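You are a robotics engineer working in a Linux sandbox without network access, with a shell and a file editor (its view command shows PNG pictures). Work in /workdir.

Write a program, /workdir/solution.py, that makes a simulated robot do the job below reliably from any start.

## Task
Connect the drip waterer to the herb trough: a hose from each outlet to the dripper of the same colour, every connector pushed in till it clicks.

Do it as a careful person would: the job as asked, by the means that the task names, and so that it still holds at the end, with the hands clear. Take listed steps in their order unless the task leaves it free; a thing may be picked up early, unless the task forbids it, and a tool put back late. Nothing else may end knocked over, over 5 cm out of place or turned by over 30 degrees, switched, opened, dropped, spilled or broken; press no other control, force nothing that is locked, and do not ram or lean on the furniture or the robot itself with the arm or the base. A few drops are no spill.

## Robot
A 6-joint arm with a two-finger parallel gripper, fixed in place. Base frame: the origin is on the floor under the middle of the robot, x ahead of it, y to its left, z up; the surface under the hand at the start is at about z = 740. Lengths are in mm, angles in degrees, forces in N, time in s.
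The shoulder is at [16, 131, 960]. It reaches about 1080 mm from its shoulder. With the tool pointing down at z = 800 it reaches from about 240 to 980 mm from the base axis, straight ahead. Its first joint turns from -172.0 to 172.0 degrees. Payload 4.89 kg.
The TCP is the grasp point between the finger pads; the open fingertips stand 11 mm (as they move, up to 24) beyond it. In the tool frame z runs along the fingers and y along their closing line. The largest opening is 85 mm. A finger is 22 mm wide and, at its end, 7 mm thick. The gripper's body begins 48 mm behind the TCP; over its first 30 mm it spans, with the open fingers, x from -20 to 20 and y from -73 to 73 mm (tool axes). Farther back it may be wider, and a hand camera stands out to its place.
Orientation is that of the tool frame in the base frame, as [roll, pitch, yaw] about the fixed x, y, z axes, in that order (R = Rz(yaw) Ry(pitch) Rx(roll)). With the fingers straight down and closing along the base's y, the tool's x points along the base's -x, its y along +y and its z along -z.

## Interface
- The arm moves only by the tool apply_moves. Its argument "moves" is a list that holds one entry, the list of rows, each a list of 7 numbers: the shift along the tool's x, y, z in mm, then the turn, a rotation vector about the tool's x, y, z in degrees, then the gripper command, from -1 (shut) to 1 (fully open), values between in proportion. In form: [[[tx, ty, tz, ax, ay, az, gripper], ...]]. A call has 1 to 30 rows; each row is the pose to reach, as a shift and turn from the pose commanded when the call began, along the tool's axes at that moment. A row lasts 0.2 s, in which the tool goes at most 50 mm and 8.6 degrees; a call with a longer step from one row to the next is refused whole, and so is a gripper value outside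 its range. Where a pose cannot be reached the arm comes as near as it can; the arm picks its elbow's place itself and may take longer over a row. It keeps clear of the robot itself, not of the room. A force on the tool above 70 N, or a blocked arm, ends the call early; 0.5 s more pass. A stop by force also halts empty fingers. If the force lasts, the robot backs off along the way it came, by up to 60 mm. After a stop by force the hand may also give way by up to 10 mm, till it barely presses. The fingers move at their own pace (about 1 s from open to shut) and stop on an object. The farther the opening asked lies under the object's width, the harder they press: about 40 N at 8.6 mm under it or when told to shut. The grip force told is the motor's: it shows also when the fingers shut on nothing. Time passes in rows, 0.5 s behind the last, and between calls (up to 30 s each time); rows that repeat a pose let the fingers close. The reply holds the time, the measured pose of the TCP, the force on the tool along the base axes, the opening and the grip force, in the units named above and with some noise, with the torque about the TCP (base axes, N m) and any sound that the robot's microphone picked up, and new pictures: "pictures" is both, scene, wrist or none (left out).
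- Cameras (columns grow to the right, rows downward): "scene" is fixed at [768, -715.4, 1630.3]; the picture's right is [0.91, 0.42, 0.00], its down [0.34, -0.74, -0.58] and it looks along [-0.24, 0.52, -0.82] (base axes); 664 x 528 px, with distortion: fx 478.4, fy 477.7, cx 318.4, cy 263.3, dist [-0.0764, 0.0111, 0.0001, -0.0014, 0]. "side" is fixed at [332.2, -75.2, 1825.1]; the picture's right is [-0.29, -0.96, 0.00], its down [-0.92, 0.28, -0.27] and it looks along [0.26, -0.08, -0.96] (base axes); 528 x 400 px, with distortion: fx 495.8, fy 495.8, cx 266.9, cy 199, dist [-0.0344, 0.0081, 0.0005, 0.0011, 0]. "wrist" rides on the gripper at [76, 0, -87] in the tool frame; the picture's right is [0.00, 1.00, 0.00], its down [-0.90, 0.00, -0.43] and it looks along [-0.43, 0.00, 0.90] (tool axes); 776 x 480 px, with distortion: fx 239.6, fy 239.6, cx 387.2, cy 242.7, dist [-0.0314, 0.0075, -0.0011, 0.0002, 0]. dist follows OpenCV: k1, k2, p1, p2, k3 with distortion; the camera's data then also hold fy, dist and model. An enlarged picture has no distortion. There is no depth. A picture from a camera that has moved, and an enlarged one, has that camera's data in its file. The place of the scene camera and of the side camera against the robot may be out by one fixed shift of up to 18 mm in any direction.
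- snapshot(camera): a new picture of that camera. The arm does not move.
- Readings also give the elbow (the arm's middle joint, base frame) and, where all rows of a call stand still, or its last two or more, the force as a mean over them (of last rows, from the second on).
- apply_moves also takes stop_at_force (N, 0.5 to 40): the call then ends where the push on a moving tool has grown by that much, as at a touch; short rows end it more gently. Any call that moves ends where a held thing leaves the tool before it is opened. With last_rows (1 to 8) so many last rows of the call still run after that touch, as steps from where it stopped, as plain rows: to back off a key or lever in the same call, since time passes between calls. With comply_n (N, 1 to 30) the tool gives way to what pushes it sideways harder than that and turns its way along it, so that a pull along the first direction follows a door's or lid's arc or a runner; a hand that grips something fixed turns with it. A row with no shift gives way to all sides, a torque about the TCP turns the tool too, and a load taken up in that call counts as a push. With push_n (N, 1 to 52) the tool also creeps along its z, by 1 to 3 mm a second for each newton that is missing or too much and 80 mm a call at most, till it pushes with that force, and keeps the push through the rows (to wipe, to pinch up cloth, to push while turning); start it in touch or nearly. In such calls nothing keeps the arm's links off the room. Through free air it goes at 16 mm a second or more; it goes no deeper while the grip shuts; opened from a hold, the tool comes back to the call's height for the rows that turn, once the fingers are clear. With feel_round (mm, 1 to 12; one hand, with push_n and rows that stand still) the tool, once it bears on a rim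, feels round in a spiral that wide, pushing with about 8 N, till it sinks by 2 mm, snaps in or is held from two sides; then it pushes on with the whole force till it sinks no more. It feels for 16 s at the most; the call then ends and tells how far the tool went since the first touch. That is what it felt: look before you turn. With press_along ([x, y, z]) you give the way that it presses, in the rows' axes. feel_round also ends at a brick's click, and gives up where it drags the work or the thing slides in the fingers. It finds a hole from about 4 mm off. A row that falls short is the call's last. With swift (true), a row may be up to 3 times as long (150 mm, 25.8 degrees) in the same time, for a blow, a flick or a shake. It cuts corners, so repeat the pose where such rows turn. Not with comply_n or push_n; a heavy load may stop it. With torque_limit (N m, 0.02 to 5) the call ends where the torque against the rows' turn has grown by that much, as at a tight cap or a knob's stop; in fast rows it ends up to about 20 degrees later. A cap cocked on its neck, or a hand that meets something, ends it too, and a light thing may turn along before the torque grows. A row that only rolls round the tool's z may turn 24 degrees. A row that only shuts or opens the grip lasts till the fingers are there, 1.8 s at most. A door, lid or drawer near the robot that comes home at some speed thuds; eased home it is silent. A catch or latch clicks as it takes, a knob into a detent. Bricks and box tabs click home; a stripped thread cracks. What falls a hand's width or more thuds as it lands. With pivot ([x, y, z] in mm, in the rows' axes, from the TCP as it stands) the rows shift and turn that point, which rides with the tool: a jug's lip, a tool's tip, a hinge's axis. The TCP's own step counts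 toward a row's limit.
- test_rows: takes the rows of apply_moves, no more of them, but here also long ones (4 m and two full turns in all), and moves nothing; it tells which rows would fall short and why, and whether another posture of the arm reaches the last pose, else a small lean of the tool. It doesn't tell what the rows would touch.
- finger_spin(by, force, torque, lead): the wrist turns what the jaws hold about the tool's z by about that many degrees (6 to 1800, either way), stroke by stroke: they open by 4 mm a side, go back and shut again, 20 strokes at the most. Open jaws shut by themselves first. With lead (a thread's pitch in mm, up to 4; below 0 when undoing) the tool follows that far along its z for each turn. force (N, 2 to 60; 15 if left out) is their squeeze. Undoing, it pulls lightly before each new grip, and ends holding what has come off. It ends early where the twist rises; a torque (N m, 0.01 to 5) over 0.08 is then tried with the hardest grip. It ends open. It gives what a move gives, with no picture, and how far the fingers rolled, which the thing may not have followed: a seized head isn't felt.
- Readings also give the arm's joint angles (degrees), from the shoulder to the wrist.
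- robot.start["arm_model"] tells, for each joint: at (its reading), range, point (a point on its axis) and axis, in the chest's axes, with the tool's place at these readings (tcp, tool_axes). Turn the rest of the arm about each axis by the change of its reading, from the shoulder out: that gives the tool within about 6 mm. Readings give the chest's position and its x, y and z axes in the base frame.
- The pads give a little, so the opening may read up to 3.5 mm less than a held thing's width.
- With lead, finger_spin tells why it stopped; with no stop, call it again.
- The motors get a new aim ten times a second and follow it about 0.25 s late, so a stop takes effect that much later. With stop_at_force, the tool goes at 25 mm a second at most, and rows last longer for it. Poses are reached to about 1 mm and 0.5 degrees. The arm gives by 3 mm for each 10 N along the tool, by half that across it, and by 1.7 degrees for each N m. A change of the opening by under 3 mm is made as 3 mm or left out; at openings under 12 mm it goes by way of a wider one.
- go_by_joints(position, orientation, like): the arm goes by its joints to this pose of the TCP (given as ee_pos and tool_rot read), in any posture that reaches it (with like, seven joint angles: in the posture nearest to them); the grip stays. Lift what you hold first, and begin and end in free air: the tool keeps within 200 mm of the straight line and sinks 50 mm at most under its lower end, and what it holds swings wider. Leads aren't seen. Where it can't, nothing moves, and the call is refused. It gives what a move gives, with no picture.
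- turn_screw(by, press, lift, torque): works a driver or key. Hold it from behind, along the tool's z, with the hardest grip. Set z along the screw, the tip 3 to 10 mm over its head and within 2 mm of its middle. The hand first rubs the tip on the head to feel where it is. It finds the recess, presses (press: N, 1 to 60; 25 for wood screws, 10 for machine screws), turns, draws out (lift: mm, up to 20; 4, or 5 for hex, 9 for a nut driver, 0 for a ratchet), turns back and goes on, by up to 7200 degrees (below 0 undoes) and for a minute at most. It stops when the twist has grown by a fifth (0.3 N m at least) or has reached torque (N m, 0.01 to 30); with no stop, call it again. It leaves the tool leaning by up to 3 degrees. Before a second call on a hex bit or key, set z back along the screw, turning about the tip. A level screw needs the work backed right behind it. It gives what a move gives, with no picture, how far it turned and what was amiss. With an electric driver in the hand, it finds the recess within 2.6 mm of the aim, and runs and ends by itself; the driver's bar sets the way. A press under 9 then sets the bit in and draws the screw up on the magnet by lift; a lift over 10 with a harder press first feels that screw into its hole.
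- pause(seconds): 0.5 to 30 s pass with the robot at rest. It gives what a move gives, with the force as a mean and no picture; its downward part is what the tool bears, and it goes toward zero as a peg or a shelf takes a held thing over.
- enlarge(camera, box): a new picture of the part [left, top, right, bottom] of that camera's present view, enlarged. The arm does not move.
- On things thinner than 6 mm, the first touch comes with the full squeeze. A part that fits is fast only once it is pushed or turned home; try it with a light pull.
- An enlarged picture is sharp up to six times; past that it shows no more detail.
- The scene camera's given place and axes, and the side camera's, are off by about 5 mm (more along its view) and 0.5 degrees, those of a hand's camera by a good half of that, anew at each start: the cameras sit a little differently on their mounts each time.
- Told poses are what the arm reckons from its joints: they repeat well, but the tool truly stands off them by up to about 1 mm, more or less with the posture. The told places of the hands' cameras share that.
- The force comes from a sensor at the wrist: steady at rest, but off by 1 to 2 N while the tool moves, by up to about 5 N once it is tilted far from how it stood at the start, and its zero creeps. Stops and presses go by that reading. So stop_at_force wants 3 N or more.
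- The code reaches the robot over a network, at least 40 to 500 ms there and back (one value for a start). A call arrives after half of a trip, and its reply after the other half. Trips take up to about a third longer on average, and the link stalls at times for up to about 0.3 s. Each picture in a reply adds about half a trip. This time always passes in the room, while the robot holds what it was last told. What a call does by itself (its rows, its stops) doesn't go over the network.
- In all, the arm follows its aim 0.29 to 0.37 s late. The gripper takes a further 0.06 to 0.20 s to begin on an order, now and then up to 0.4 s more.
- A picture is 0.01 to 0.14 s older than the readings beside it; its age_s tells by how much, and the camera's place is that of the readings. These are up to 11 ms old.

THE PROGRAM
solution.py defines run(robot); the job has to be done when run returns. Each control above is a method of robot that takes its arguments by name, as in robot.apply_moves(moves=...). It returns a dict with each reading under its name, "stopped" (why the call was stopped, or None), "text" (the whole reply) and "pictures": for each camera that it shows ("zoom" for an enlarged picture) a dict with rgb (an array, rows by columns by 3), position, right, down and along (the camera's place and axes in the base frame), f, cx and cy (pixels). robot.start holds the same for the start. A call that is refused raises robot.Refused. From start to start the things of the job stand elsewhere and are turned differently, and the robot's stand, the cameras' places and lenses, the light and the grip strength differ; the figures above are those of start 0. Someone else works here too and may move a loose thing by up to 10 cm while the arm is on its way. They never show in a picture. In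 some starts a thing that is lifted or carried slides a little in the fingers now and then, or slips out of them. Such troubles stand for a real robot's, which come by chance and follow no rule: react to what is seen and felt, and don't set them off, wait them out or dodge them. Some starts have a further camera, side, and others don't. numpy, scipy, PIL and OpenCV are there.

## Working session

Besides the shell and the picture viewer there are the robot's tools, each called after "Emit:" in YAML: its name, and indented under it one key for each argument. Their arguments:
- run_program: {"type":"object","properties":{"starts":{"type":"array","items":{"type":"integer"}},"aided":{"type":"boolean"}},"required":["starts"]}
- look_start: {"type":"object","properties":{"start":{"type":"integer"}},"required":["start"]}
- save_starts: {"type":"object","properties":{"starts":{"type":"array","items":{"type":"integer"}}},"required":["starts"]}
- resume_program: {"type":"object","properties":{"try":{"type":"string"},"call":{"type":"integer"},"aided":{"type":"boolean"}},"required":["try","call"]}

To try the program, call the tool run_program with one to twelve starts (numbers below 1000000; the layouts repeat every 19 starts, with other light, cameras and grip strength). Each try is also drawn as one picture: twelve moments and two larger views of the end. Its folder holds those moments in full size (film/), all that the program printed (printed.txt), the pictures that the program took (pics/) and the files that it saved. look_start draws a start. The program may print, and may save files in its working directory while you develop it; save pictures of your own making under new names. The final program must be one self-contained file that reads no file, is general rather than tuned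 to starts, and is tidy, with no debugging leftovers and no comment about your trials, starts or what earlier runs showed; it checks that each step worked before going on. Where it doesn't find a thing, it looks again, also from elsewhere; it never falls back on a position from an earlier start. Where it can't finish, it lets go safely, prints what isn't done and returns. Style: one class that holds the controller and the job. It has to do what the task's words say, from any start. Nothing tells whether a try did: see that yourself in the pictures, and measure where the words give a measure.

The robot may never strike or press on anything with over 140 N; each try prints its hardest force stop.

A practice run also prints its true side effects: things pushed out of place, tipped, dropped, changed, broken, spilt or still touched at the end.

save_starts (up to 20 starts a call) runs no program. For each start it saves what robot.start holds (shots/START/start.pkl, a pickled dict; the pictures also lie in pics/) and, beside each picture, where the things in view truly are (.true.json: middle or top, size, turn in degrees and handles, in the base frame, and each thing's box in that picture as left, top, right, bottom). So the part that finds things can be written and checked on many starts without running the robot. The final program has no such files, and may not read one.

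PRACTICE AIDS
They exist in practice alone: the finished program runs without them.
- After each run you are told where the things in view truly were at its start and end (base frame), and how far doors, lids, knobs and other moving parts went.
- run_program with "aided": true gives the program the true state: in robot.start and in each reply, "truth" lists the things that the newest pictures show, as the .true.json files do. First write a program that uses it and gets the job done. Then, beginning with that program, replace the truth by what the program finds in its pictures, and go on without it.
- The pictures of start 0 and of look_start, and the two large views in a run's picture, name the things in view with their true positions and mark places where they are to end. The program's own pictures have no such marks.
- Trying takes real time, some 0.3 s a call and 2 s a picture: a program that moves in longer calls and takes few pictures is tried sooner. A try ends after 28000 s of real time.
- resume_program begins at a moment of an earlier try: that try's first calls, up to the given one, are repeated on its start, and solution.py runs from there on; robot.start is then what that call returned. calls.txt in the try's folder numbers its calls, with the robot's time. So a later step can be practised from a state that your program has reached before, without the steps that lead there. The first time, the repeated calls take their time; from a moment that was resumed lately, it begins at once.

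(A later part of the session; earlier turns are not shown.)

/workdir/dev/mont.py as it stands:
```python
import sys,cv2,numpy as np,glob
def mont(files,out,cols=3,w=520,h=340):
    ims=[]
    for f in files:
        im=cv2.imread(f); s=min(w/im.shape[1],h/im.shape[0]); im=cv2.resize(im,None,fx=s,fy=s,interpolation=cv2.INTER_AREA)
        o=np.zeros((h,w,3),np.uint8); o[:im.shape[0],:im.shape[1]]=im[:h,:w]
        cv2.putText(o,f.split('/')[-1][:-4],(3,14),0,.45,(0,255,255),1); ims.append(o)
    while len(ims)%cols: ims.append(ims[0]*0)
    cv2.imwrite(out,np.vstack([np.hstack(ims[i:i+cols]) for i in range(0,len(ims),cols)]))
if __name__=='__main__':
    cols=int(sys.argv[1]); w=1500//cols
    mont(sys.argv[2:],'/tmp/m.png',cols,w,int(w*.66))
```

View /tmp/m.png

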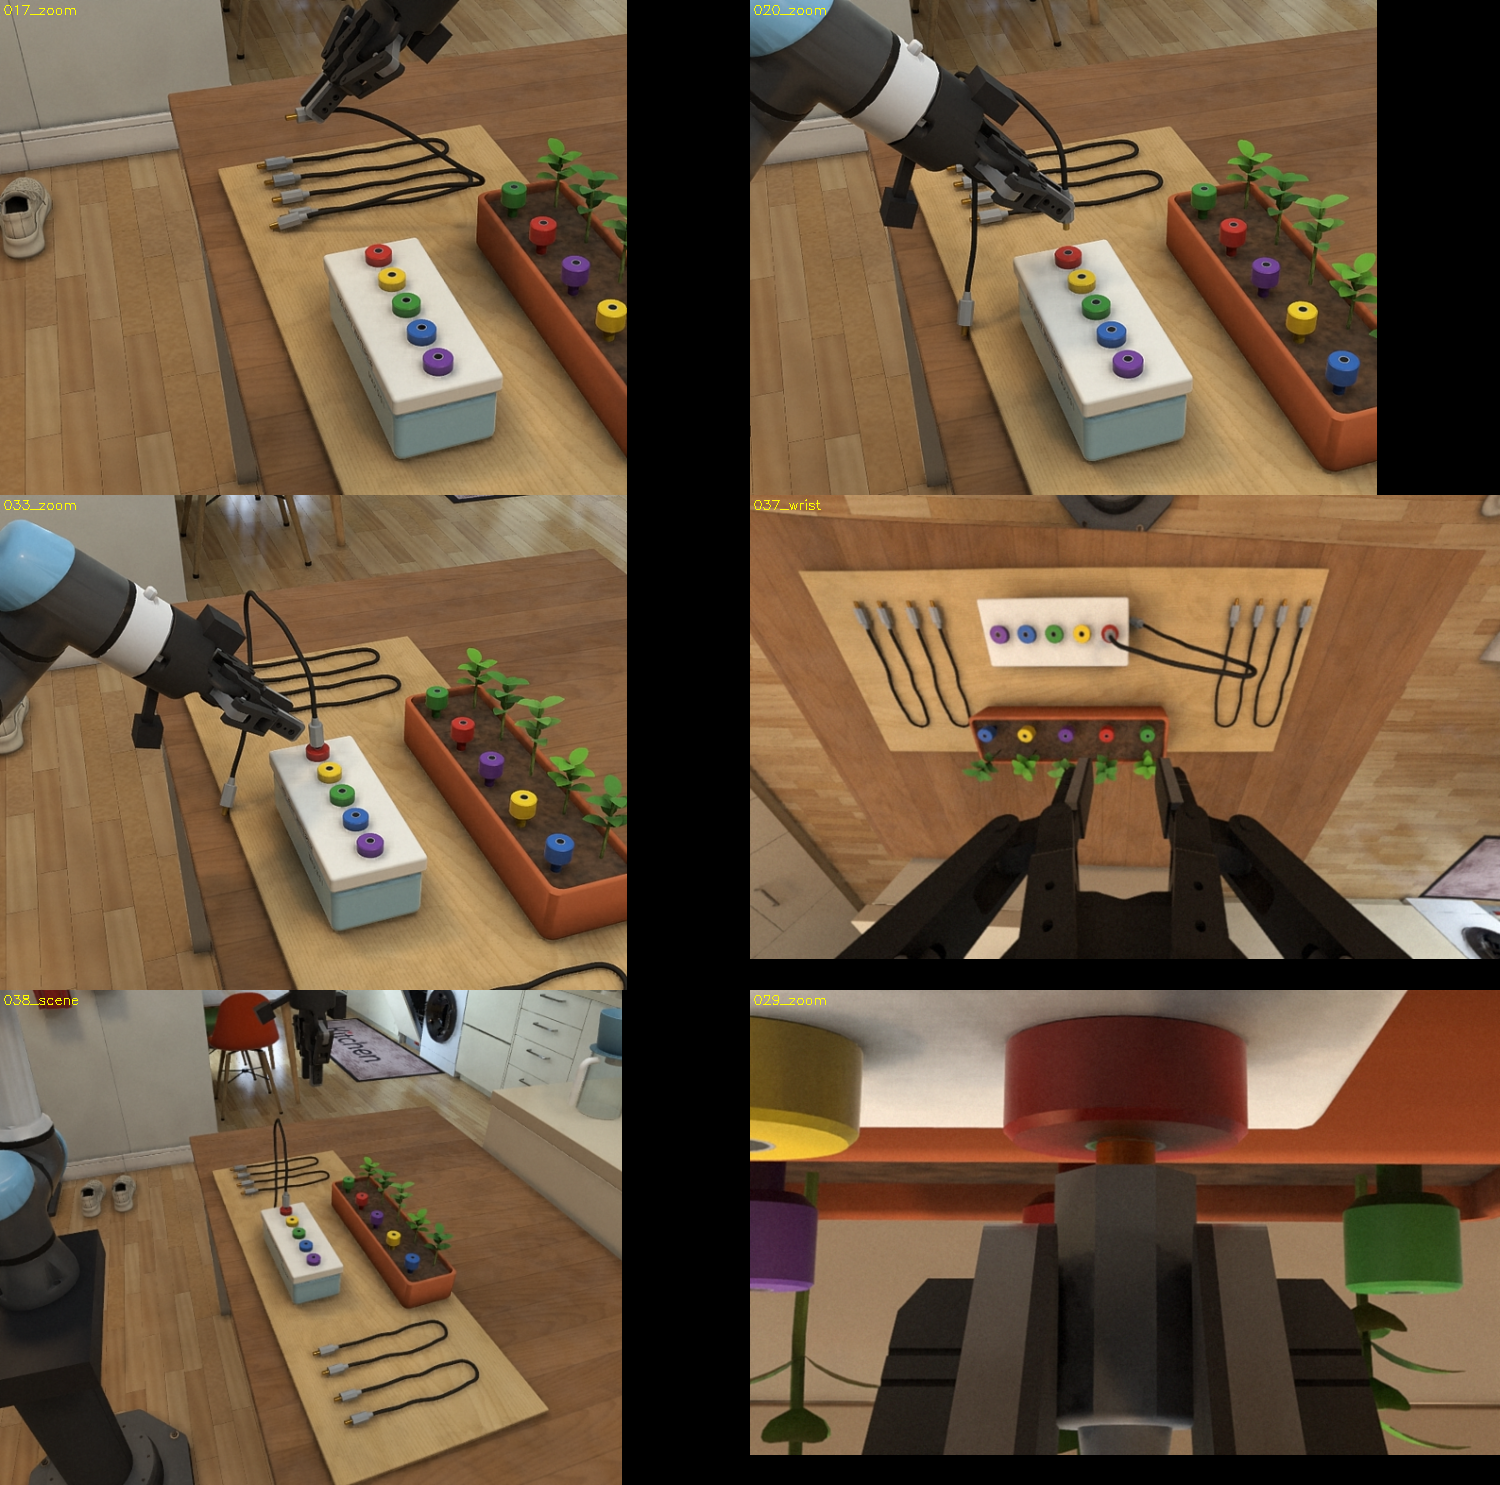

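View /workdir/runs/003_start6/film.png

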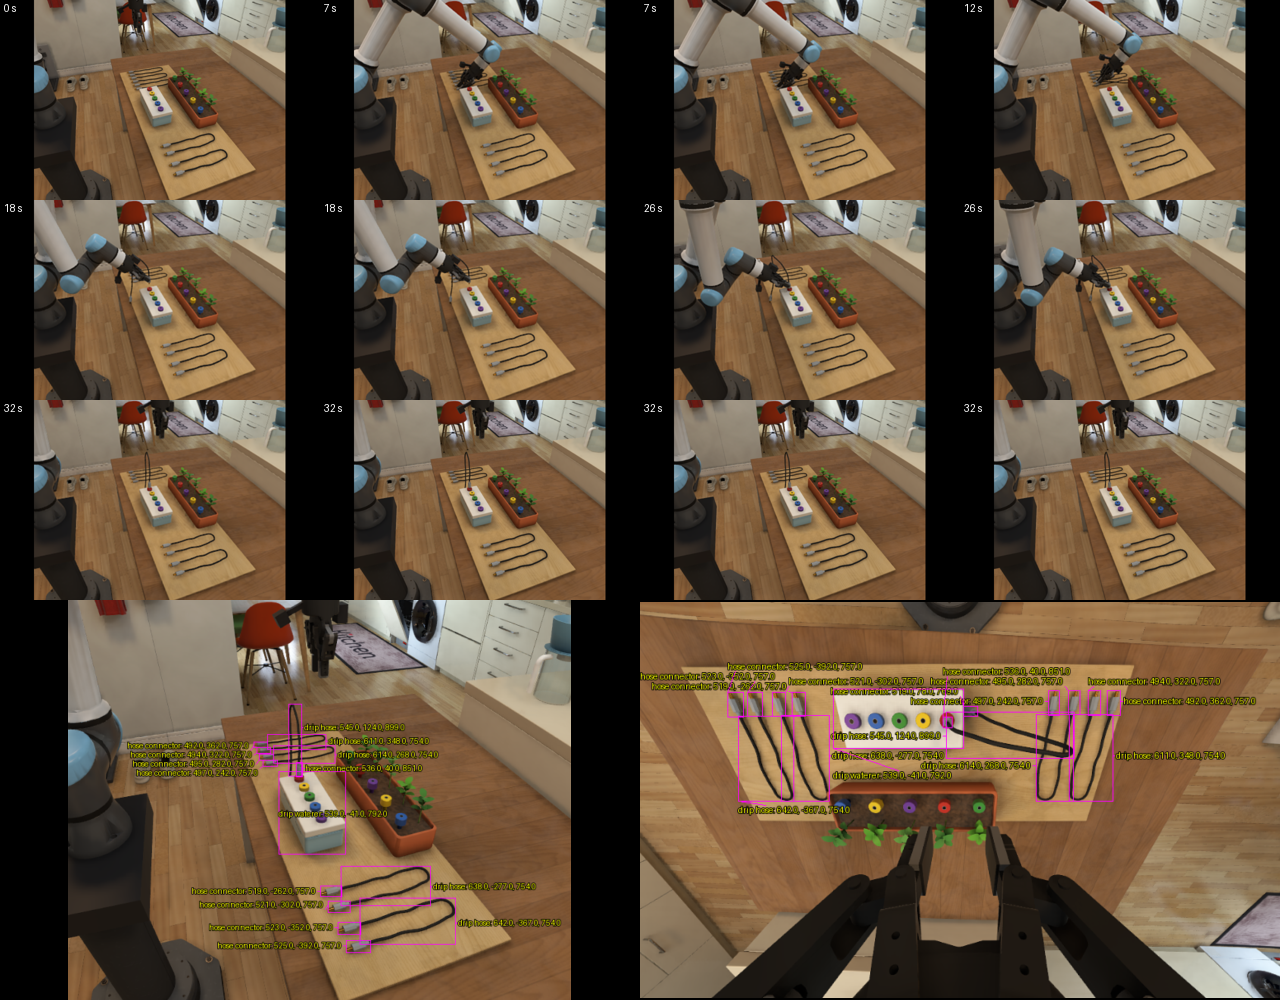

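```bash
cd /workdir; cat > dev/base.py <<'EOF'
import numpy as np, cv2, pickle, time
from scipy.spatial.transform import Rotation as Rot
np.set_printoptions(precision=1,suppress=True,linewidth=200)
Z=np.array([0,0,1.0])
def unit(v): v=np.asarray(v,float); return v/np.linalg.norm(v,axis=-1,keepdims=True)
def frame(z,x):
    z=unit(z); x=unit(x-np.dot(x,z)*z); return np.column_stack([x,np.cross(z,x),z])
def rot(axis,deg): return Rot.from_rotvec(unit(axis)*np.radians(deg)).as_matrix()
S0=np.array([60,0,960.]); L1,L2,D4,D5,D6=425,392,134,100,242.3
def fk(q):
    q=np.radians(q); e=np.array([np.cos(q[0]),np.sin(q[0]),0]); n=np.cross(Z,e)
    d=lambda a:np.sin(a)*e+np.cos(a)*Z
    ph=q[1]+q[2]-q[3]+np.pi/2; f=d(ph); z=np.cos(q[4])*n+np.sin(q[4])*d(ph+np.pi/2)
    x=-np.cos(q[5])*f-np.sin(q[5])*np.cross(z,f)
    return S0+L1*d(q[1])+L2*d(q[1]+q[2])+D4*n+D5*f+D6*z, np.column_stack([x,np.cross(z,x),z])
def ik(p,R):
    z=R[:,2]; w=p-D6*z-S0; r=np.hypot(w[0],w[1])
    if r<D4: return None
    q1=np.arctan2(w[1],w[0])-np.arcsin(D4/r); e=np.array([np.cos(q1),np.sin(q1),0]); n=np.cross(Z,e)
    q5=np.arccos(z@n); ph=np.arctan2(z@e,z[2])%(2*np.pi)-np.pi/2; f=np.sin(ph)*e+np.cos(ph)*Z
    q6=np.arctan2(-R[:,0]@np.cross(z,f),-R[:,0]@f)
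    a,b=(w-D5*f)@e,(w-D5*f)[2]; c=(a*a+b*b-L1*L1-L2*L2)/(2*L1*L2)
    if abs(c)>1: return None
    q3=np.arccos(c); q2=np.arctan2(a,b)-np.arctan2(L2*np.sin(q3),L1+L2*c)
    return np.degrees([q1,q2,q3,q2+q3-ph+np.pi/2,q5,q6])
def gcmd(w): return float(np.clip(w/42.5-1,-1,1))
class B:
    def __init__(s,robot):
        s.r=robot; s.grip=1.0; s.take(robot.start); s.cp,s.cR=s.p,s.R; s.log=open('log.txt','w'); s.sc=robot.start['pictures'].get('scene')
    def say(s,*a): print(*a,file=s.log,flush=True)
    def take(s,rep):
        s.rep=rep; s.p=np.array(rep['ee_pos'],float); s.R=Rot.from_euler('xyz',rep['tool_rot'],degrees=True).as_matrix(); return rep
    def send(s,poses,say=True,**kw):
        for i in range(0,len(poses),30):
            part=poses[i:i+30]
            rows=[list(map(float,np.r_[s.cR.T@(p-s.cp),Rot.from_matrix(s.cR.T@R).as_rotvec(degrees=True),s.grip])) for p,R in part]
            rep=s.take(s.r.apply_moves(moves=[rows],**kw))
            s.cp,s.cR=part[-1]
            err=s.p-s.cp; er=Rot.from_matrix(s.R@s.cR.T).as_rotvec(degrees=True)
            if rep['stopped'] or 'push_n' in kw: s.cp,s.cR=s.p,s.R
            extra=[l for l in rep['text'].split('\n') if l.split(':')[0] not in ('time','ee_pos','tool_rot','ft_force','torque','width','finger_force','joint angles','elbow','chest position','chest axes',"joints allow a turn about the tool's z of")]
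            if say: s.say('t',rep['time'],'p',s.p,'err',err,er,'F',rep['ft_force'],'w',rep['width'],rep['finger_force'],'q',np.round(rep['joint angles']),extra)
            if rep['stopped']: break
        return rep
    def go(s,p,R=None,grip=None,step=40,turn=8,hold=0,**kw):
        R=s.cR if R is None else R; p=np.array(p,float)
        if grip is not None: s.grip=grip
        qa,qb=ik(s.cp,s.cR),ik(p,R)
        ang=Rot.from_matrix(s.cR.T@R).magnitude()*57.3
        n=max(1,int(np.ceil(max(np.linalg.norm(p-s.cp)/step,ang/turn))))
        while True:
            if ang>30 and qa is not None and qb is not None:
                Rs=[fk(qa+(qb-qa)*k/n)[1] for k in range(n+1)]
            else:
                w=Rot.from_matrix(s.cR.T@R).as_rotvec(); Rs=[s.cR@Rot.from_rotvec(w*k/n).as_matrix() for k in range(n+1)]
            if max(Rot.from_matrix(a.T@b).magnitude() for a,b in zip(Rs,Rs[1:]))*57.3<=turn+.01: break
            n+=1
        poses=[(s.cp+(p-s.cp)*k/n,Rs[k]) for k in range(1,n+1)]
        return s.send(poses+[poses[-1]]*hold,**kw)
    def save(s,name,rep):
        d={k:v for k,v in rep.items()}
        d['_p']=s.p; d['_R']=s.R; d['_w']=s.rep['width']
        pickle.dump(d,open(name+'.pkl','wb'))
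        for k,c in rep['pictures'].items(): cv2.imwrite(f'v_{name}.png',c['rgb'][:,:,::-1])
    def snap(s,name,cam='wrist'):
        rep=s.r.snapshot(camera=cam); s.save(name,rep); s.truth(name,rep); return rep
    def zoom(s,name,box,cam='wrist'):
        rep=s.r.enlarge(camera=cam,box=[int(b) for b in box]); s.save(name,rep); s.truth(name,rep); return rep
    def scene(s,name,P,half=70,cam='scene'):
        c=s.r.start['pictures'][cam]; q=project(c,P); h,w=c['rgb'].shape[:2]
        q=np.clip(q,[half,half*.8],[w-half,h-half*.8]); return s.zoom(name,[q[0]-half,q[1]-half*.8,q[0]+half,q[1]+half*.8],cam)
    def truth(s,name,rep):
        for t in rep.get('truth',[]):
            if t['name']=='hose connector' and (t['centre'][2]>757.5 or t['tilt']!=90): s.say('   ',name,'conn',t['centre'],'yaw',t['yaw'],'tilt',t['tilt'])
            if t['name']=='drip hose' and t['top_z']>760: s.say('   ',name,'hose',t['corners'],t['top_z'])
def project(c,P):
    d=np.asarray(P,float)-c['position']; x=d@c['right']; y=d@c['down']; z=d@c['along']
    x,y=x/z,y/z
    if 'dist' in c and c['dist'] is not None:
        k1,k2,p1,p2,k3=c['dist']; r=x*x+y*y; g=1+k1*r+k2*r*r+k3*r**3
        x,y=x*g+2*p1*x*y+p2*(r+2*x*x), y*g+p1*(r+2*y*y)+2*p2*x*y
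    return np.stack([c['f']*x+c['cx'],c.get('fy',c['f'])*y+c['cy']],-1)
def pick_flat(b,C,a,th=45):
    """C: middle of the grey body; a: towards the tip. Returns the tip and axis in the tool frame."""
    t=np.radians(th); zt=np.cos(t)*a-np.sin(t)*Z; R=frame(zt,Z)
    E=C.copy(); E[2]=751.5+11*np.cos(t); P=E-24*zt
    b.go(np.r_[P[:2],max(b.cp[2],900)],R,grip=gcmd(36)); b.go(P+20*Z,R); b.go(P,R,step=10,hold=1)
    b.go(P,R,grip=-1,hold=3)
    return b.R.T@(C+24*a-b.p), b.R.T@a
def upright(tip,ax,heading,at):
    """Tool pose that has the held tip at `at`, pointing down, with the tool heading that way."""
    F=frame(ax,np.array([0,0,1.])); G=frame(-Z,heading); R=G@F.T
    return at-R@tip,R
EOF
cat > dev/e3.py <<'EOF'
def run(robot):
    b=B(robot)
    W=np.array([539,-41,750.]); a=np.radians(2.4); u=np.array([np.cos(a),np.sin(a),0]); v=np.cross(Z,u)
    tip,ax=pick_flat(b,np.array([501,163,757.])+2.5*u,-u)
    b.go(b.cp+200*Z,step=25)
    b.scene('a0',b.p,150)
    for k in range(3): b.go(b.cp,hold=4); b.scene('a1',b.p,150)
    H=W+80*v+230*Z
    b.go(*upright(tip,ax,u*.3+v,H),step=20,turn=5)
    for k in range(5): b.go(b.cp,hold=2); b.scene(f'b{k}',H,150)
    b.scene('b_side',H,120,'side')
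    b.go(*upright(tip,ax,v,H),hold=10); b.scene('c',H,150); b.snap('c_w'); b.scene('hand1',b.p-100*b.R[:,2],75)
    S=W+80*v+84*Z
    b.go(*upright(tip,ax,v,S+30*Z),step=12,hold=3); b.scene('d',S+50*Z,150); b.snap('d_w')
    b.go(*upright(tip,ax,v,S+3*Z),step=10,hold=1); b.zoom('d_z',[387-65,220,387+65,300])
    for k in range(9):
        b.go(b.cp-2.5*Z,hold=2)
        if b.rep['ft_force'][2]>32: break
    b.zoom('e_z',[387-65,220,387+65,300]); b.scene('e',S,55)
    b.go(b.p,b.R,hold=2)
    b.go(b.cp,grip=gcmd(34),hold=2)
    b.go(b.cp-b.cR[:,2]*80,step=15)
    b.scene('f',S+50*Z,150); b.snap('f_w')
    b.go(b.cp+200*Z)
    b.go(W+60*u+400*Z+100*v,frame(-Z,-u),hold=1); b.snap('top'); b.scene('g',S+50*Z,150)
    b.go(np.array([450,-200,950.]),frame(-Z,-u),hold=1,grip=gcmd(34)); b.scene('hand2',b.p+110*Z,130)
    b.go(np.array([450,-200,950.]),frame(-Z,-v),hold=1); b.scene('hand3',b.p+110*Z,130)
EOF
cat dev/base.py dev/e3.py > solution.py; python3 -c "
exec(open('dev/base.py').read())
print(fk([18.67,7.92,95.95,103.73,89.89,18.56])[0]); print(ik(*fk([-21.8,16.1,155,213.7,73,-17.4])), fk([-21.8,16.1,155,213.7,73,-17.4])[0])"
```

```text
[ 527.2  299.8 1044.4]
[-21.8  16.1 155.  213.7  73.  -17.4] [515.8  38.3 878.2]
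```

Emit:
run_program:
  starts: [6]
  aided: true

```text
start 6: the program ran to its end; ended at 66 s after 57 calls; force stops 0; side effects: none; picture: runs/004_start6/film.png
truly, at the start (base frame, mm): drip hose middle [611.0, 348.0, 754.0]; hose connector middle [492.0, 362.0, 757.0], turned -87.0 degrees; hose connector middle [494.0, 322.0, 757.0], turned -88.0 degrees; drip hose middle [614.0, 268.0, 754.0]; hose connector middle [495.0, 282.0, 757.0], turned -87.0 degrees; hose connector middle [497.0, 242.0, 757.0], turned -88.0 degrees; drip hose middle [618.0, 188.0, 754.0]; hose connector middle [499.0, 203.0, 757.0], turned -87.0 degrees; hose connector middle [501.0, 163.0, 757.0], turned -88.0 degrees; drip hose middle [638.0, -277.0, 754.0]; hose connector middle [519.0, -262.0, 757.0], turned -87.0 degrees; hose connector middle [521.0, -302.0, 757.0], turned -88.0 degrees; drip hose middle [642.0, -367.0, 754.0]; hose connector middle [523.0, -352.0, 757.0], turned -87.0 degrees; hose connector middle [525.0, -392.0, 757.0], turned -88.0 degrees; drip waterer middle [539.0, -41.0, 792.0], turned -88.0 degrees
truly, at the end (base frame, mm): drip hose middle [611.0, 348.0, 754.0]; hose connector middle [492.0, 362.0, 757.0], turned -87.0 degrees; hose connector middle [494.0, 322.0, 757.0], turned -88.0 degrees; drip hose middle [614.0, 268.0, 754.0]; hose connector middle [495.0, 282.0, 757.0], turned -87.0 degrees; hose connector middle [497.0, 242.0, 757.0], turned -87.0 degrees; drip hose middle [516.0, 125.0, 903.0]; hose connector middle [495.0, 99.0, 771.0], turned -31.0 degrees; hose connector middle [536.0, 39.0, 844.0], turned 2.0 degrees; drip hose middle [638.0, -277.0, 754.0]; hose connector middle [519.0, -262.0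, 757.0], turned -87.0 degrees; hose connector middle [521.0, -302.0, 757.0], turned -88.0 degrees; drip hose middle [642.0, -367.0, 754.0]; hose connector middle [523.0, -352.0, 757.0], turned -87.0 degrees; hose connector middle [525.0, -392.0, 757.0], turned -88.0 degrees; drip waterer middle [539.0, -41.0, 792.0], turned -87.0 degrees
```

```bash
cd /workdir; R=runs/004_start6; cut -c1-230 $R/log.txt; python3 dev/mont.py 4 $R/v_{a0,a1,b0,b2,b4,b_side,c,c_w,d,d_z,e_z,e,f,f_w,top,g}.png
```

```text
t 2.1 p [ 520.8  164.  1050.4] err [0.3 0.2 0.2] [-0.2 -0.3 -0.3] F [-1.5, -0.7, -0.4] w 36.0 0.1 q [ 3. 25.  0. 73. 53. 89.  1.] []
t 4.1 p [520.5 163.9 796.5] err [0.  0.1 0.3] [-0.2 -0.  -0.3] F [-1.2, -0.2, 0.0] w 36.0 0.1 q [ 3. 39.  0. 91. 85. 89.  1.] []
t 5.4 p [520.3 163.8 776.4] err [-0.2 -0.   0.2] [-0.2 -0.2 -0.3] F [-2.4, -1.3, -0.6] w 36.0 0.0 q [ 3. 41.  0. 91. 87. 89.  1.] []
t 7.5 p [520.3 163.8 776.4] err [-0.2 -0.   0.2] [-0.2 -0.2 -0.3] F [-2.5, -1.3, -0.6] w 13.9 31.8 q [ 3. 41.  0. 91. 87. 89.  1.] ['mean force: [-2.41, -1.1, -0.64]']
t 9.8 p [520.2 164.  976.6] err [-0.3  0.2  0.4] [-0.2 -0.2 -0.3] F [-1.4, -0.6, -0.9] w 13.9 32.1 q [ 3. 27.  0. 80. 63. 89.  1.] []
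    a0 hose [[514.0, 191.0, 768.0], [520.0, 164.0, 957.0], [682.0, 147.0, 860.0], [684.0, 162.0, 844.0]] 957.0
    a0 conn [496.0, 193.0, 761.0] yaw -118.0 tilt 68
    a0 conn [500.0, 163.0, 957.0] yaw -88.0 tilt 90
t 11.6 p [520.4 164.  976.4] err [-0.1  0.2  0.2] [-0.2 -0.2 -0.3] F [-1.2, -0.6, -1.1] w 13.9 32.3 q [ 3. 27.  0. 80. 63. 89.  1.] ['mean force: [-1.47, -0.62, -1.2]']
    a1 hose [[551.0, 226.0, 769.0], [520.0, 164.0, 957.0], [691.0, 139.0, 876.0], [696.0, 159.0, 856.0]] 957.0
    a1 conn [534.0, 231.0, 761.0] yaw -135.0 tilt 66
    a1 conn [501.0, 163.0, 957.0] yaw -88.0 tilt 90
t 13.3 p [520.4 164.  976.4] err [-0.1  0.2  0.2] [-0.2 -0.2 -0.3] F [-1.2, -0.6, -1.3] w 13.9 31.6 q [ 3. 27.  0. 80. 63. 89.  1.] ['mean force: [-1.47, -0.68, -1.16]']
    a1 hose [[548.0, 225.0, 774.0], [520.0, 164.0, 957.0], [688.0, 137.0, 883.0], [699.0, 155.0, 864.0]] 957.0
    a1 conn [533.0, 231.0, 764.0] yaw -140.0 tilt 57
    a1 conn [501.0, 163.0, 957.0] yaw -88.0 tilt 90
t 15.1 p [520.4 164.  976.4] err [-0.1  0.2  0.2] [-0.2 -0.2 -0.3] F [-1.5, -0.8, -1.0] w 13.9 31.7 q [ 3. 27.  0. 80. 63. 89.  1.] ['mean force: [-1.49, -0.71, -1.08]']
    a1 hose [[548.0, 225.0, 774.0], [520.0, 164.0, 957.0], [688.0, 137.0, 883.0], [699.0, 155.0, 864.0]] 957.0
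    a1 conn [533.0, 231.0, 764.0] yaw -140.0 tilt 57
    a1 conn [501.0, 163.0, 957.0] yaw -88.0 tilt 90
t 21.3 p [ 530.7   20.1 1021.5] err [-0.1 -0.   0.7] [-0.2  0.  -0.1] F [0.6, -0.7, -1.4] w 13.9 31.6 q [ -36.   -3.    0.  116.   94.   49. -119.] []
t 22.6 p [ 530.8   20.1 1021.4] err [-0.  -0.   0.6] [-0.2  0.  -0.1] F [0.8, -1.1, -1.5] w 13.9 31.4 q [ -36.   -3.    0.  116.   94.   49. -119.] ['mean force: [0.65, -0.95, -1.31]']
    b0 hose [[563.0, 205.0, 1005.0], [536.0, 39.0, 1021.0], [536.0, 39.0, 1021.0], [578.0, 197.0, 1029.0]] 1061.0
    b0 conn [527.0, 128.0, 825.0] yaw -79.0 tilt 12
    b0 conn [535.0, 39.0, 1001.0] yaw -15.0 tilt 1
t 23.9 p [ 530.8   20.1 1021.4] err [-0.  -0.   0.6] [-0.2  0.  -0.1] F [0.5, -1.0, -1.1] w 13.9 31.3 q [ -36.   -3.    0.  116.   94.   49. -119.] ['mean force: [0.61, -0.95, -1.29]']
    b1 hose [[554.0, 205.0, 1001.0], [536.0, 39.0, 1021.0], [536.0, 39.0, 1021.0], [570.0, 198.0, 1025.0]] 1060.0
    b1 conn [517.0, 121.0, 825.0] yaw -77.0 tilt 14
    b1 conn [535.0, 39.0, 1001.0] yaw -15.0 tilt 1
t 25.3 p [ 530.8   20.1 1021.4] err [-0.  -0.   0.6] [-0.2  0.  -0.1] F [0.5, -0.9, -1.6] w 13.9 32.1 q [ -36.   -3.    0.  116.   94.   49. -119.] ['mean force: [0.6, -0.99, -1.28]']
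    b2 hose [[551.0, 204.0, 997.0], [536.0, 39.0, 1021.0], [536.0, 39.0, 1021.0], [566.0, 198.0, 1021.0]] 1059.0
    b2 conn [512.0, 118.0, 823.0] yaw -77.0 tilt 15
    b2 conn [535.0, 39.0, 1001.0] yaw -15.0 tilt 1
t 26.7 p [ 530.8   20.1 1021.4] err [-0.  -0.   0.6] [-0.2  0.  -0.1] F [0.6, -0.8, -1.7] w 13.9 32.3 q [ -36.   -3.    0.  116.   94.   49. -119.] ['mean force: [0.61, -0.98, -1.28]']
    b3 hose [[551.0, 204.0, 997.0], [536.0, 39.0, 1021.0], [536.0, 39.0, 1021.0], [566.0, 198.0, 1021.0]] 1059.0
    b3 conn [511.0, 118.0, 822.0] yaw -77.0 tilt 15
    b3 conn [535.0, 39.0, 1001.0] yaw -15.0 tilt 1
t 28.1 p [ 530.8   20.1 1021.4] err [-0.  -0.   0.6] [-0.2  0.  -0.1] F [0.7, -1.3, -1.3] w 13.9 32.2 q [ -36.   -3.    0.  116.   94.   49. -119.] ['mean force: [0.6, -1.01, -1.33]']
    b4 hose [[551.0, 204.0, 997.0], [536.0, 39.0, 1021.0], [536.0, 39.0, 1021.0], [566.0, 198.0, 1021.0]] 1059.0
    b4 conn [511.0, 118.0, 822.0] yaw -77.0 tilt 15
    b4 conn [535.0, 39.0, 1001.0] yaw -15.0 tilt 1
    b_side hose [[551.0, 204.0, 997.0], [536.0, 39.0, 1021.0], [536.0, 39.0, 1021.0], [566.0, 198.0, 1021.0]] 1059.0
    b_side conn [511.0, 118.0, 822.0] yaw -77.0 tilt 15
    b_side conn [535.0, 39.0, 1001.0] yaw -15.0 tilt 1
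t 31.6 p [ 536.5   19.7 1021.1] err [0.1 0.2 0.3] [-0.2 -0.2 -0.1] F [1.4, -1.0, -1.0] w 13.9 32.2 q [ -33.    5.    0.  106.   81.   55. -134.] ['mean force: [1.09, -0.94, -1.11]']
    c hose [[521.0, 200.0, 1016.0], [505.0, 202.0, 992.0], [536.0, 39.0, 1020.0], [536.0, 39.0, 1020.0]] 1057.0
    c conn [491.0, 107.0, 817.0] yaw -63.0 tilt 15
    c conn [535.0, 39.0, 1001.0] yaw 2.0 tilt 1
    c_w hose [[521.0, 200.0, 1016.0], [505.0, 202.0, 992.0], [536.0, 39.0, 1020.0], [536.0, 39.0, 1020.0]] 1057.0
    c_w conn [491.0, 107.0, 817.0] yaw -63.0 tilt 15
    c_w conn [535.0, 39.0, 1001.0] yaw 2.0 tilt 1
    hand1 hose [[521.0, 200.0, 1016.0], [505.0, 202.0, 992.0], [536.0, 39.0, 1020.0], [536.0, 39.0, 1020.0]] 1057.0
    hand1 conn [491.0, 107.0, 817.0] yaw -63.0 tilt 15
    hand1 conn [535.0, 39.0, 1001.0] yaw 2.0 tilt 1
t 35.2 p [536.6  19.9 905.2] err [0.2 0.4 0.4] [-0.2 -0.2 -0.1] F [0.2, -1.1, -0.7] w 13.9 31.5 q [ -33.   13.    0.  116.   99.   55. -134.] ['mean force: [0.27, -1.35, -1.31]']
    d hose [[518.0, 201.0, 963.0], [496.0, 203.0, 944.0], [536.0, 39.0, 905.0], [536.0, 39.0, 905.0]] 966.0
    d conn [495.0, 102.0, 771.0] yaw -40.0 tilt 20
    d conn [535.0, 40.0, 885.0] yaw 2.0 tilt 1
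    d_w hose [[518.0, 201.0, 963.0], [496.0, 203.0, 944.0], [536.0, 39.0, 905.0], [536.0, 39.0, 905.0]] 966.0
    d_w conn [495.0, 102.0, 771.0] yaw -40.0 tilt 20
    d_w conn [535.0, 40.0, 885.0] yaw 2.0 tilt 1
t 36.9 p [536.9  19.6 878. ] err [0.5 0.1 0.2] [-0.2 -0.2 -0.1] F [0.6, -1.5, -0.6] w 13.9 31.8 q [ -33.   16.    0.  117.  104.   54. -134.] []
    d_z hose [[530.0, 189.0, 964.0], [502.0, 197.0, 948.0], [536.0, 39.0, 877.0], [536.0, 39.0, 877.0]] 964.0
    d_z conn [495.0, 101.0, 771.0] yaw -35.0 tilt 20
    d_z conn [536.0, 39.0, 858.0] yaw 2.0 tilt 1
t 38.3 p [536.8  19.7 876.1] err [0.4 0.2 0.8] [-0.1 -0.1 -0. ] F [0.0, -0.7, -0.4] w 13.9 31.4 q [ -33.   16.    0.  118.  104.   54. -134.] ['mean force: [-0.04, -0.84, -0.67]']
t 39.6 p [537.1  19.4 873.8] err [ 0.7 -0.1  1. ] [-0.1 -0.2 -0.1] F [0.7, -1.0, 1.3] w 13.9 31.2 q [ -33.   16.    0.  118.  104.   54. -134.] ['mean force: [0.93, -1.57, 1.61]']
t 40.9 p [537.   19.  872.5] err [ 0.6 -0.5  2.2] [ 0.1 -0.4 -0.2] F [2.5, -0.7, 4.8] w 13.9 32.0 q [ -33.   17.    0.  118.  104.   54. -135.] ['mean force: [2.39, -0.67, 4.68]']
t 42.1 p [537.   19.4 870.4] err [ 0.6 -0.1  2.6] [ 0.2 -0.4 -0.3] F [2.6, -0.4, 7.1] w 13.9 32.1 q [ -33.   17.    0.  118.  105.   54. -135.] ['mean force: [2.59, -0.4, 6.67]']
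t 43.4 p [536.8  19.  869.1] err [ 0.4 -0.5  3.8] [ 0.4 -0.3 -0.2] F [1.2, -0.5, 12.0] w 13.9 31.4 q [ -33.   17.    0.  118.  105.   54. -135.] ['mean force: [1.46, -0.37, 11.77]']
t 44.7 p [537.   18.9 868.2] err [ 0.6 -0.6  5.4] [ 0.7 -0.3 -0.2] F [0.9, 0.4, 16.8] w 13.9 31.6 q [ -33.   17.    0.  118.  105.   54. -135.] ['mean force: [0.98, 0.04, 16.33]']
t 46.0 p [536.7  19.2 864.2] err [ 0.3 -0.3  3.9] [ 0.5 -0.4 -0.2] F [1.1, 0.5, 12.7] w 13.9 31.9 q [ -33.   18.    0.  118.  106.   54. -135.] ['mean force: [1.08, 0.4, 12.31]', 'heard: snap']
t 47.2 p [536.6  19.  864.1] err [ 0.2 -0.5  6.3] [ 0.7 -0.4 -0.2] F [0.1, 0.8, 19.0] w 13.9 32.2 q [ -33.   18.    0.  118.  105.   54. -135.] ['mean force: [0.42, 0.74, 18.94]']
t 48.5 p [536.8  18.7 863.3] err [ 0.4 -0.8  8. ] [ 1.  -0.4 -0.2] F [-1.2, 1.7, 26.9] w 13.9 31.4 q [ -33.   18.    0.  118.  105.   54. -136.] ['mean force: [-1.18, 1.56, 26.65]']
    e_z hose [[526.0, 180.0, 967.0], [497.0, 187.0, 952.0], [536.0, 38.0, 864.0], [536.0, 38.0, 864.0]] 967.0
    e_z conn [495.0, 99.0, 771.0] yaw -31.0 tilt 17
    e_z conn [536.0, 39.0, 844.0] yaw 2.0 tilt 0
    e hose [[526.0, 180.0, 967.0], [497.0, 187.0, 952.0], [536.0, 38.0, 864.0], [536.0, 38.0, 864.0]] 967.0
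    e conn [495.0, 99.0, 771.0] yaw -31.0 tilt 17
    e conn [536.0, 39.0, 844.0] yaw 2.0 tilt 0
t 50.0 p [536.8  18.7 863.4] err [0.  0.  0.1] [ 0.  -0.1  0. ] F [0.3, -1.0, -0.4] w 13.9 31.7 q [ -33.   18.    0.  118.  105.   54. -136.] ['mean force: [0.18, -0.81, 0.71]']
t 51.7 p [536.8  18.7 863.3] err [0. 0. 0.] [ 0.  -0.1  0. ] F [0.6, -1.3, -1.0] w 33.7 0.1 q [ -33.   18.    0.  118.  105.   54. -136.] ['mean force: [0.4, -1.13, -0.84]']
t 53.5 p [538.2 -39.  918.6] err [-0.4  0.  -0.1] [ 0.  -0.1  0. ] F [-0.5, -0.8, -2.1] w 33.7 0.0 q [ -38.   15.    0.  111.   92.   57. -141.] []
    f hose [[527.0, 180.0, 966.0], [498.0, 188.0, 952.0], [536.0, 39.0, 864.0], [536.0, 39.0, 864.0]] 966.0
    f conn [495.0, 99.0, 771.0] yaw -31.0 tilt 18
    f conn [536.0, 39.0, 844.0] yaw 2.0 tilt 0
    f_w hose [[527.0, 180.0, 966.0], [498.0, 188.0, 952.0], [536.0, 39.0, 864.0], [536.0, 39.0, 864.0]] 966.0
    f_w conn [495.0, 99.0, 771.0] yaw -31.0 tilt 18
    f_w conn [536.0, 39.0, 844.0] yaw 2.0 tilt 0
t 55.5 p [ 538.4  -38.4 1118.7] err [-0.2  0.6  0. ] [-0.2 -0.1 -0. ] F [0.0, -1.1, -0.6] w 33.7 0.1 q [ -38.    5.    0.   91.   62.   57. -141.] []
t 59.1 p [ 594.4   62.  1150.1] err [-0.4  0.6  0.1] [-0.2 -0.1 -0.1] F [-0.6, -1.1, -1.0] w 33.7 0.0 q [ -8.   4.   0.  85.  89.  90. -10.] []
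    top hose [[527.0, 180.0, 966.0], [498.0, 188.0, 952.0], [536.0, 39.0, 864.0], [536.0, 39.0, 864.0]] 966.0
    top conn [495.0, 99.0, 771.0] yaw -31.0 tilt 18
    top conn [536.0, 39.0, 844.0] yaw 2.0 tilt 0
    g hose [[527.0, 180.0, 966.0], [498.0, 188.0, 952.0], [536.0, 39.0, 864.0], [536.0, 39.0, 864.0]] 966.0
    g conn [495.0, 99.0, 771.0] yaw -31.0 tilt 18
    g conn [536.0, 39.0, 844.0] yaw 2.0 tilt 0
t 62.1 p [ 449.  -199.8  950. ] err [-1.   0.2  0. ] [-0.2 -0.1 -0. ] F [0.5, -1.0, -0.9] w 33.7 0.0 q [-45.  -4.   0. 123. 120.  90. -47.] []
    hand2 hose [[527.0, 180.0, 966.0], [498.0, 188.0, 952.0], [536.0, 39.0, 864.0], [536.0, 39.0, 864.0]] 966.0
    hand2 conn [495.0, 99.0, 771.0] yaw -31.0 tilt 18
    hand2 conn [536.0, 39.0, 844.0] yaw 2.0 tilt 0
t 65.5 p [ 449.4 -199.7  950.2] err [-0.6  0.3  0.2] [ 0.1 -0.2  0.1] F [0.3, -0.8, 0.0] w 33.7 0.0 q [ -45.   -4.    0.  123.  119.   90. -138.] []
    hand3 hose [[527.0, 180.0, 966.0], [498.0, 188.0, 952.0], [536.0, 39.0, 864.0], [536.0, 39.0, 864.0]] 966.0
    hand3 conn [495.0, 99.0, 771.0] yaw -31.0 tilt 18
    hand3 conn [536.0, 39.0, 844.0] yaw 2.0 tilt 0
```

View /tmp/m.png

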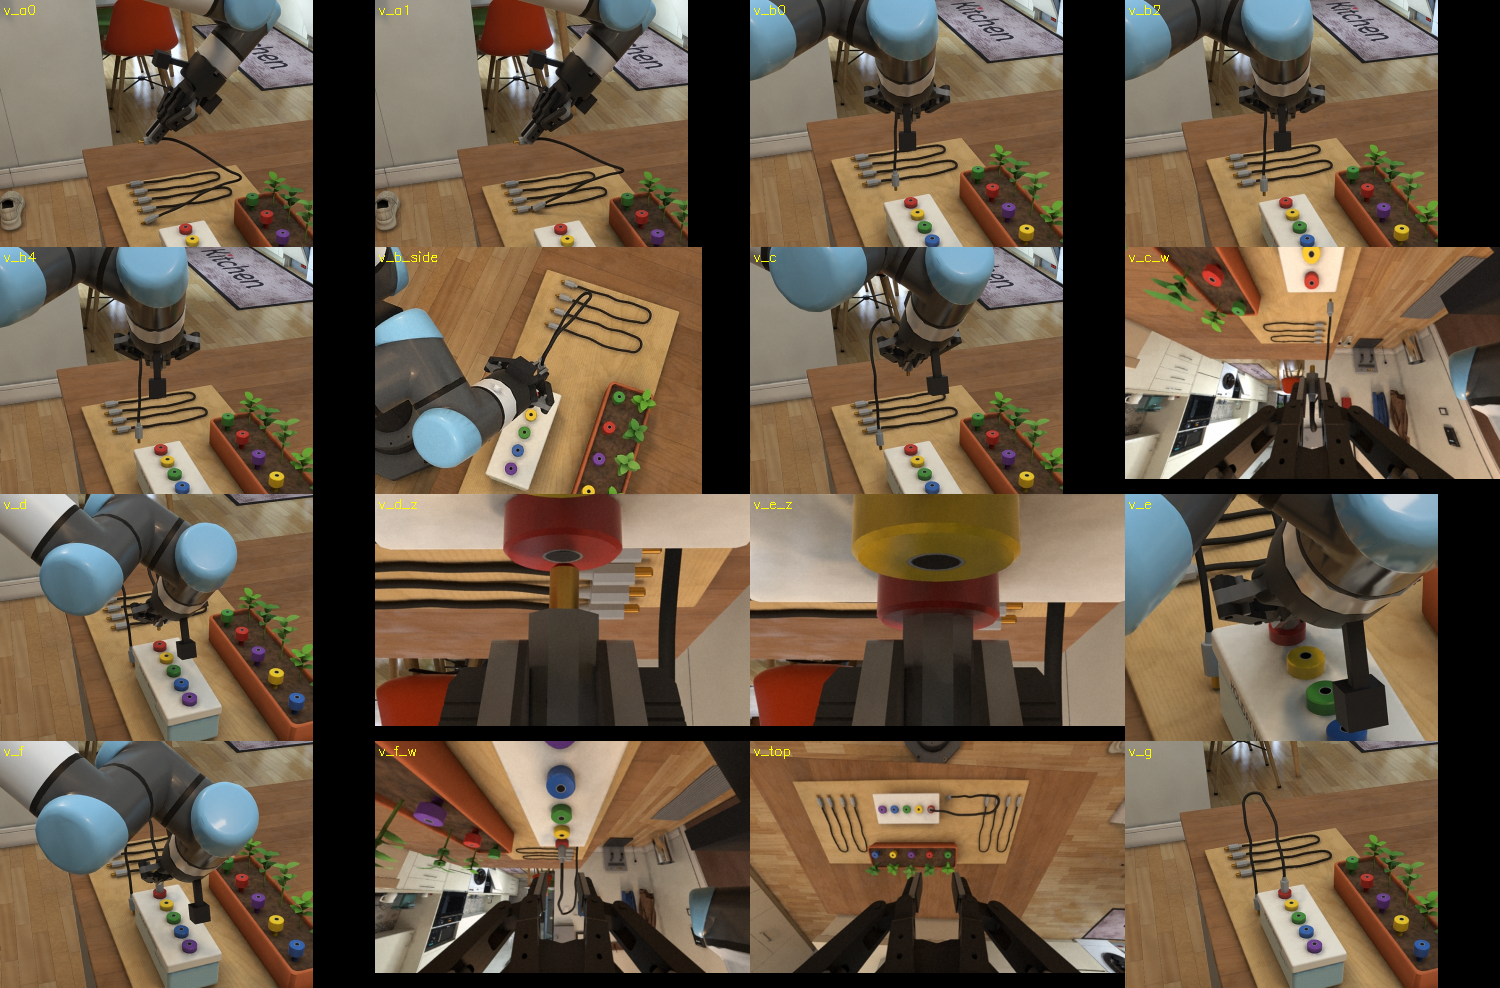

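```bash
cd /workdir; cat > dev/t2.py <<'EOF'
exec(open('dev/base.py').read())
out=[]
for n,ax in (('hand2',0),('hand3',1)):
    d=pickle.load(open(f'runs/004_start6/{n}.pkl','rb')); c=d['pictures']['zoom']; im=cv2.resize(c['rgb'][:,:,::-1],None,fx=1.2,fy=1.2)
    im=np.clip((im/255.)**.6*255,0,255).astype(np.uint8)
    p,R=d['_p'],d['_R']
    # grid in the tool plane
    for a in range(-120,121,20):
        for z in range(-260,41,20):
            t=np.zeros(3); t[ax]=a; t[2]=z
            q=project(c,p+R@t)*1.2
            cv2.circle(im,tuple(int(x) for x in q),2 if a and z%100 else 3,(0,255,255) if a and z%100 else (0,0,255),-1)
    out.append(im)
cv2.imwrite('/tmp/m.png',np.hstack(out))
import json
L=[]
for s in range(19):
    t=[x for x in json.load(open(f'shots/{s}/pics/000_scene.true.json'))['things'] if x['name']=='hose connector']
    c=np.array([x['centre'] for x in t]); v=unit(c[0]-c[-1]); u=np.cross(v,Z); W=c[0]-404.5*v+29.5*u; W[2]=750; L.append((W,u,v))
pickle.dump(L,open('dev/layouts.pkl','wb'))
for s,(W,u,v) in enumerate(L):
    d=W-S0; print(s,W,'r',round(np.hypot(*d[:2])),'base at u,v',np.array([-d@u,-d@v]).round())
def ok(q): return q is not None and 12<q[2]<148 and -60<q[3]<200 and 15<q[4]<165 and abs(q[5])<172
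print('headings (0=+u, 90=+v) feasible count of 19; camera low')
hs=np.arange(-180,180,15)
print(' '*22,' '.join(f'{h:4d}' for h in hs))
for th in (45,30):
  for name,(a,b_,z) in dict(out80=(0,80,850),out_80=(0,-80,850),drip140=(160,140,850),drip_140=(160,-140,850),front=(-80,0,775)).items():
    row=[]
    for h in hs:
        k=0
        for W,u,v in L:
            hd=np.cos(np.radians(h))*u+np.sin(np.radians(h))*v; t=np.radians(th); zt=np.sin(t)*hd-np.cos(t)*Z
            E=W+a*u+b_*v; E[2]=z
            k+=all(ok(ik(E-24*zt+dz*Z,frame(zt,-Z))) for dz in (0,150))
        row.append(k)
    print(f'{th} {name:19s}',' '.join(f'{k:4d}' for k in row))
print('flat pick: smallest theta reachable, connectors left to right')
for s,(W,u,v) in enumerate(L):
    row=[]
    for b_ in (404,364,324,284,244,204,-221,-261,-311,-351):
        best=None
        for th in range(30,95,5):
            t=np.radians(th); zt=-np.cos(t)*u-np.sin(t)*Z; E=W-27*u+b_*v+9*Z
            if all(ok(ik(E-24*zt+dz*Z,frame(zt,Z-u))) for dz in (0,60)): best=th;break
        row.append(best)
    print(s,row)
EOF
python3 dev/t2.py
```

```text
0 [ 551.7 -242.5  750. ] r 548 base at u,v [-485.  256.]
1 [ 418.4 -404.3  750. ] r 540 base at u,v [-540.   19.]
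2 [ 324.1 -651.6  750. ] r 703 base at u,v [-663.  233.]
3 [ 471.4 -328.9  750. ] r 527 base at u,v [-525.  -42.]
4 [687.1 194.6 750. ] r 657 base at u,v [-596.  276.]
5 [ 324.7 -601.   750. ] r 657 base at u,v [-621.  213.]
6 [539.2 -40.8 750. ] r 481 base at u,v [-477.   62.]
7 [396.1  55.6 750. ] r 341 base at u,v [-336.  -54.]
8 [551.4 344.1 750. ] r 600 base at u,v [-585.  133.]
9 [ 291.2 -553.7  750. ] r 600 base at u,v [-572.  181.]
10 [ 528.6 -164.7  750. ] r 497 base at u,v [-465.  175.]
11 [ 703.  -139.3  750. ] r 658 base at u,v [-648.  116.]
12 [564.5  96.2 750. ] r 514 base at u,v [-506.  -86.]
13 [ 686.5 -237.   750. ] r 670 base at u,v [-606.  284.]
14 [577.9 276.1 750. ] r 587 base at u,v [-560.  175.]
15 [ 603.9 -194.5  750. ] r 578 base at u,v [-554.  163.]
16 [ 500.3 -347.7  750. ] r 561 base at u,v [-560.  -31.]
17 [ 218.8 -552.2  750. ] r 575 base at u,v [-518.  249.]
18 [549.3 109.4 750. ] r 501 base at u,v [-494.  -85.]
headings (0=+u, 90=+v) feasible count of 19; camera low
                       -180 -165 -150 -135 -120 -105  -90  -75  -60  -45  -30  -15    0   15   30   45   60   75   90  105  120  135  150  165
45 out80                 11   15   19   19   19   19   19   19   18   15    6    2    7   11   15   18   18   18   19   19   19   14    7    6
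45 out_80                12   18   19   19   19   19   19   18   16    9    5    9   12   16   17   18   19   19   19   17   14    5    2    8
45 drip140                1    3    5    5   14   18   19   19   19   19   19   16   16   18   18   19   19   19   18   14   12    8    4    1
45 drip_140               1    4    7   11   15   18   19   19   19   18   18   17   18   18   19   19   16   14    8    8    5    3    0    0
45 front                 14   19   19   19   19   19   19   15    6    0    0    0    2   10   11   14   16   18   18   19   17    7    5   10
30 out80                 13   17   19   19   19   19   19   19   19   19   18   18   18   18   18   18   18   18   19   19   19   18    9   10
30 out_80                18   19   19   19   19   19   19   18   18   18   18   18   18   18   18   18   18   19   19   19   18    9    7   12
30 drip140                3    7   12   14   17   19   19   19   19   19   19   19   19   19   19   19   19   19   19   18   14   14   10    5
30 drip_140               6    8   10   14   15   18   19   19   19   19   19   19   19   19   19   19   16   15   12    8    8    7    2    2
30 front                 16   19   19   19   19   19   18   18   16   15   14   11   11   12   14   15   17   18   18   18   18    9    9   12
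flat pick: smallest theta reachable, connectors left to right
0 [30, 30, 30, 30, 30, 30, 30, 30, 35, 45]
1 [30, 30, 30, 30, 30, 30, 30, 30, 30, 30]
2 [35, 35, 35, 30, 30, 30, 60, 65, 75, 80]
3 [30, 30, 30, 30, 30, 30, 30, 30, 30, 30]
4 [30, 30, 30, 30, 30, 30, 50, 55, 65, 75]
5 [30, 30, 30, 30, 30, 30, 50, 55, 60, 65]
6 [30, 30, 30, 30, 30, 30, 30, 30, 30, 30]
7 [30, 30, 30, 30, 30, 30, 30, 30, 30, 30]
8 [30, 30, 30, 30, 30, 30, 30, 35, 40, 45]
9 [30, 30, 30, 30, 30, 30, 30, 35, 45, 50]
10 [30, 30, 30, 30, 30, 30, 30, 30, 30, 30]
11 [40, 35, 35, 30, 30, 30, 45, 50, 55, 60]
12 [30, 30, 30, 30, 30, 30, 30, 30, 30, 30]
13 [30, 30, 30, 30, 30, 30, 55, 60, 70, 75]
14 [30, 30, 30, 30, 30, 30, 30, 35, 40, 45]
15 [30, 30, 30, 30, 30, 30, 30, 30, 35, 45]
16 [35, 30, 30, 30, 30, 30, 30, 30, 30, 30]
17 [30, 30, 30, 30, 30, 30, 30, 35, 40, 50]
18 [30, 30, 30, 30, 30, 30, 30, 30, 30, 30]
```

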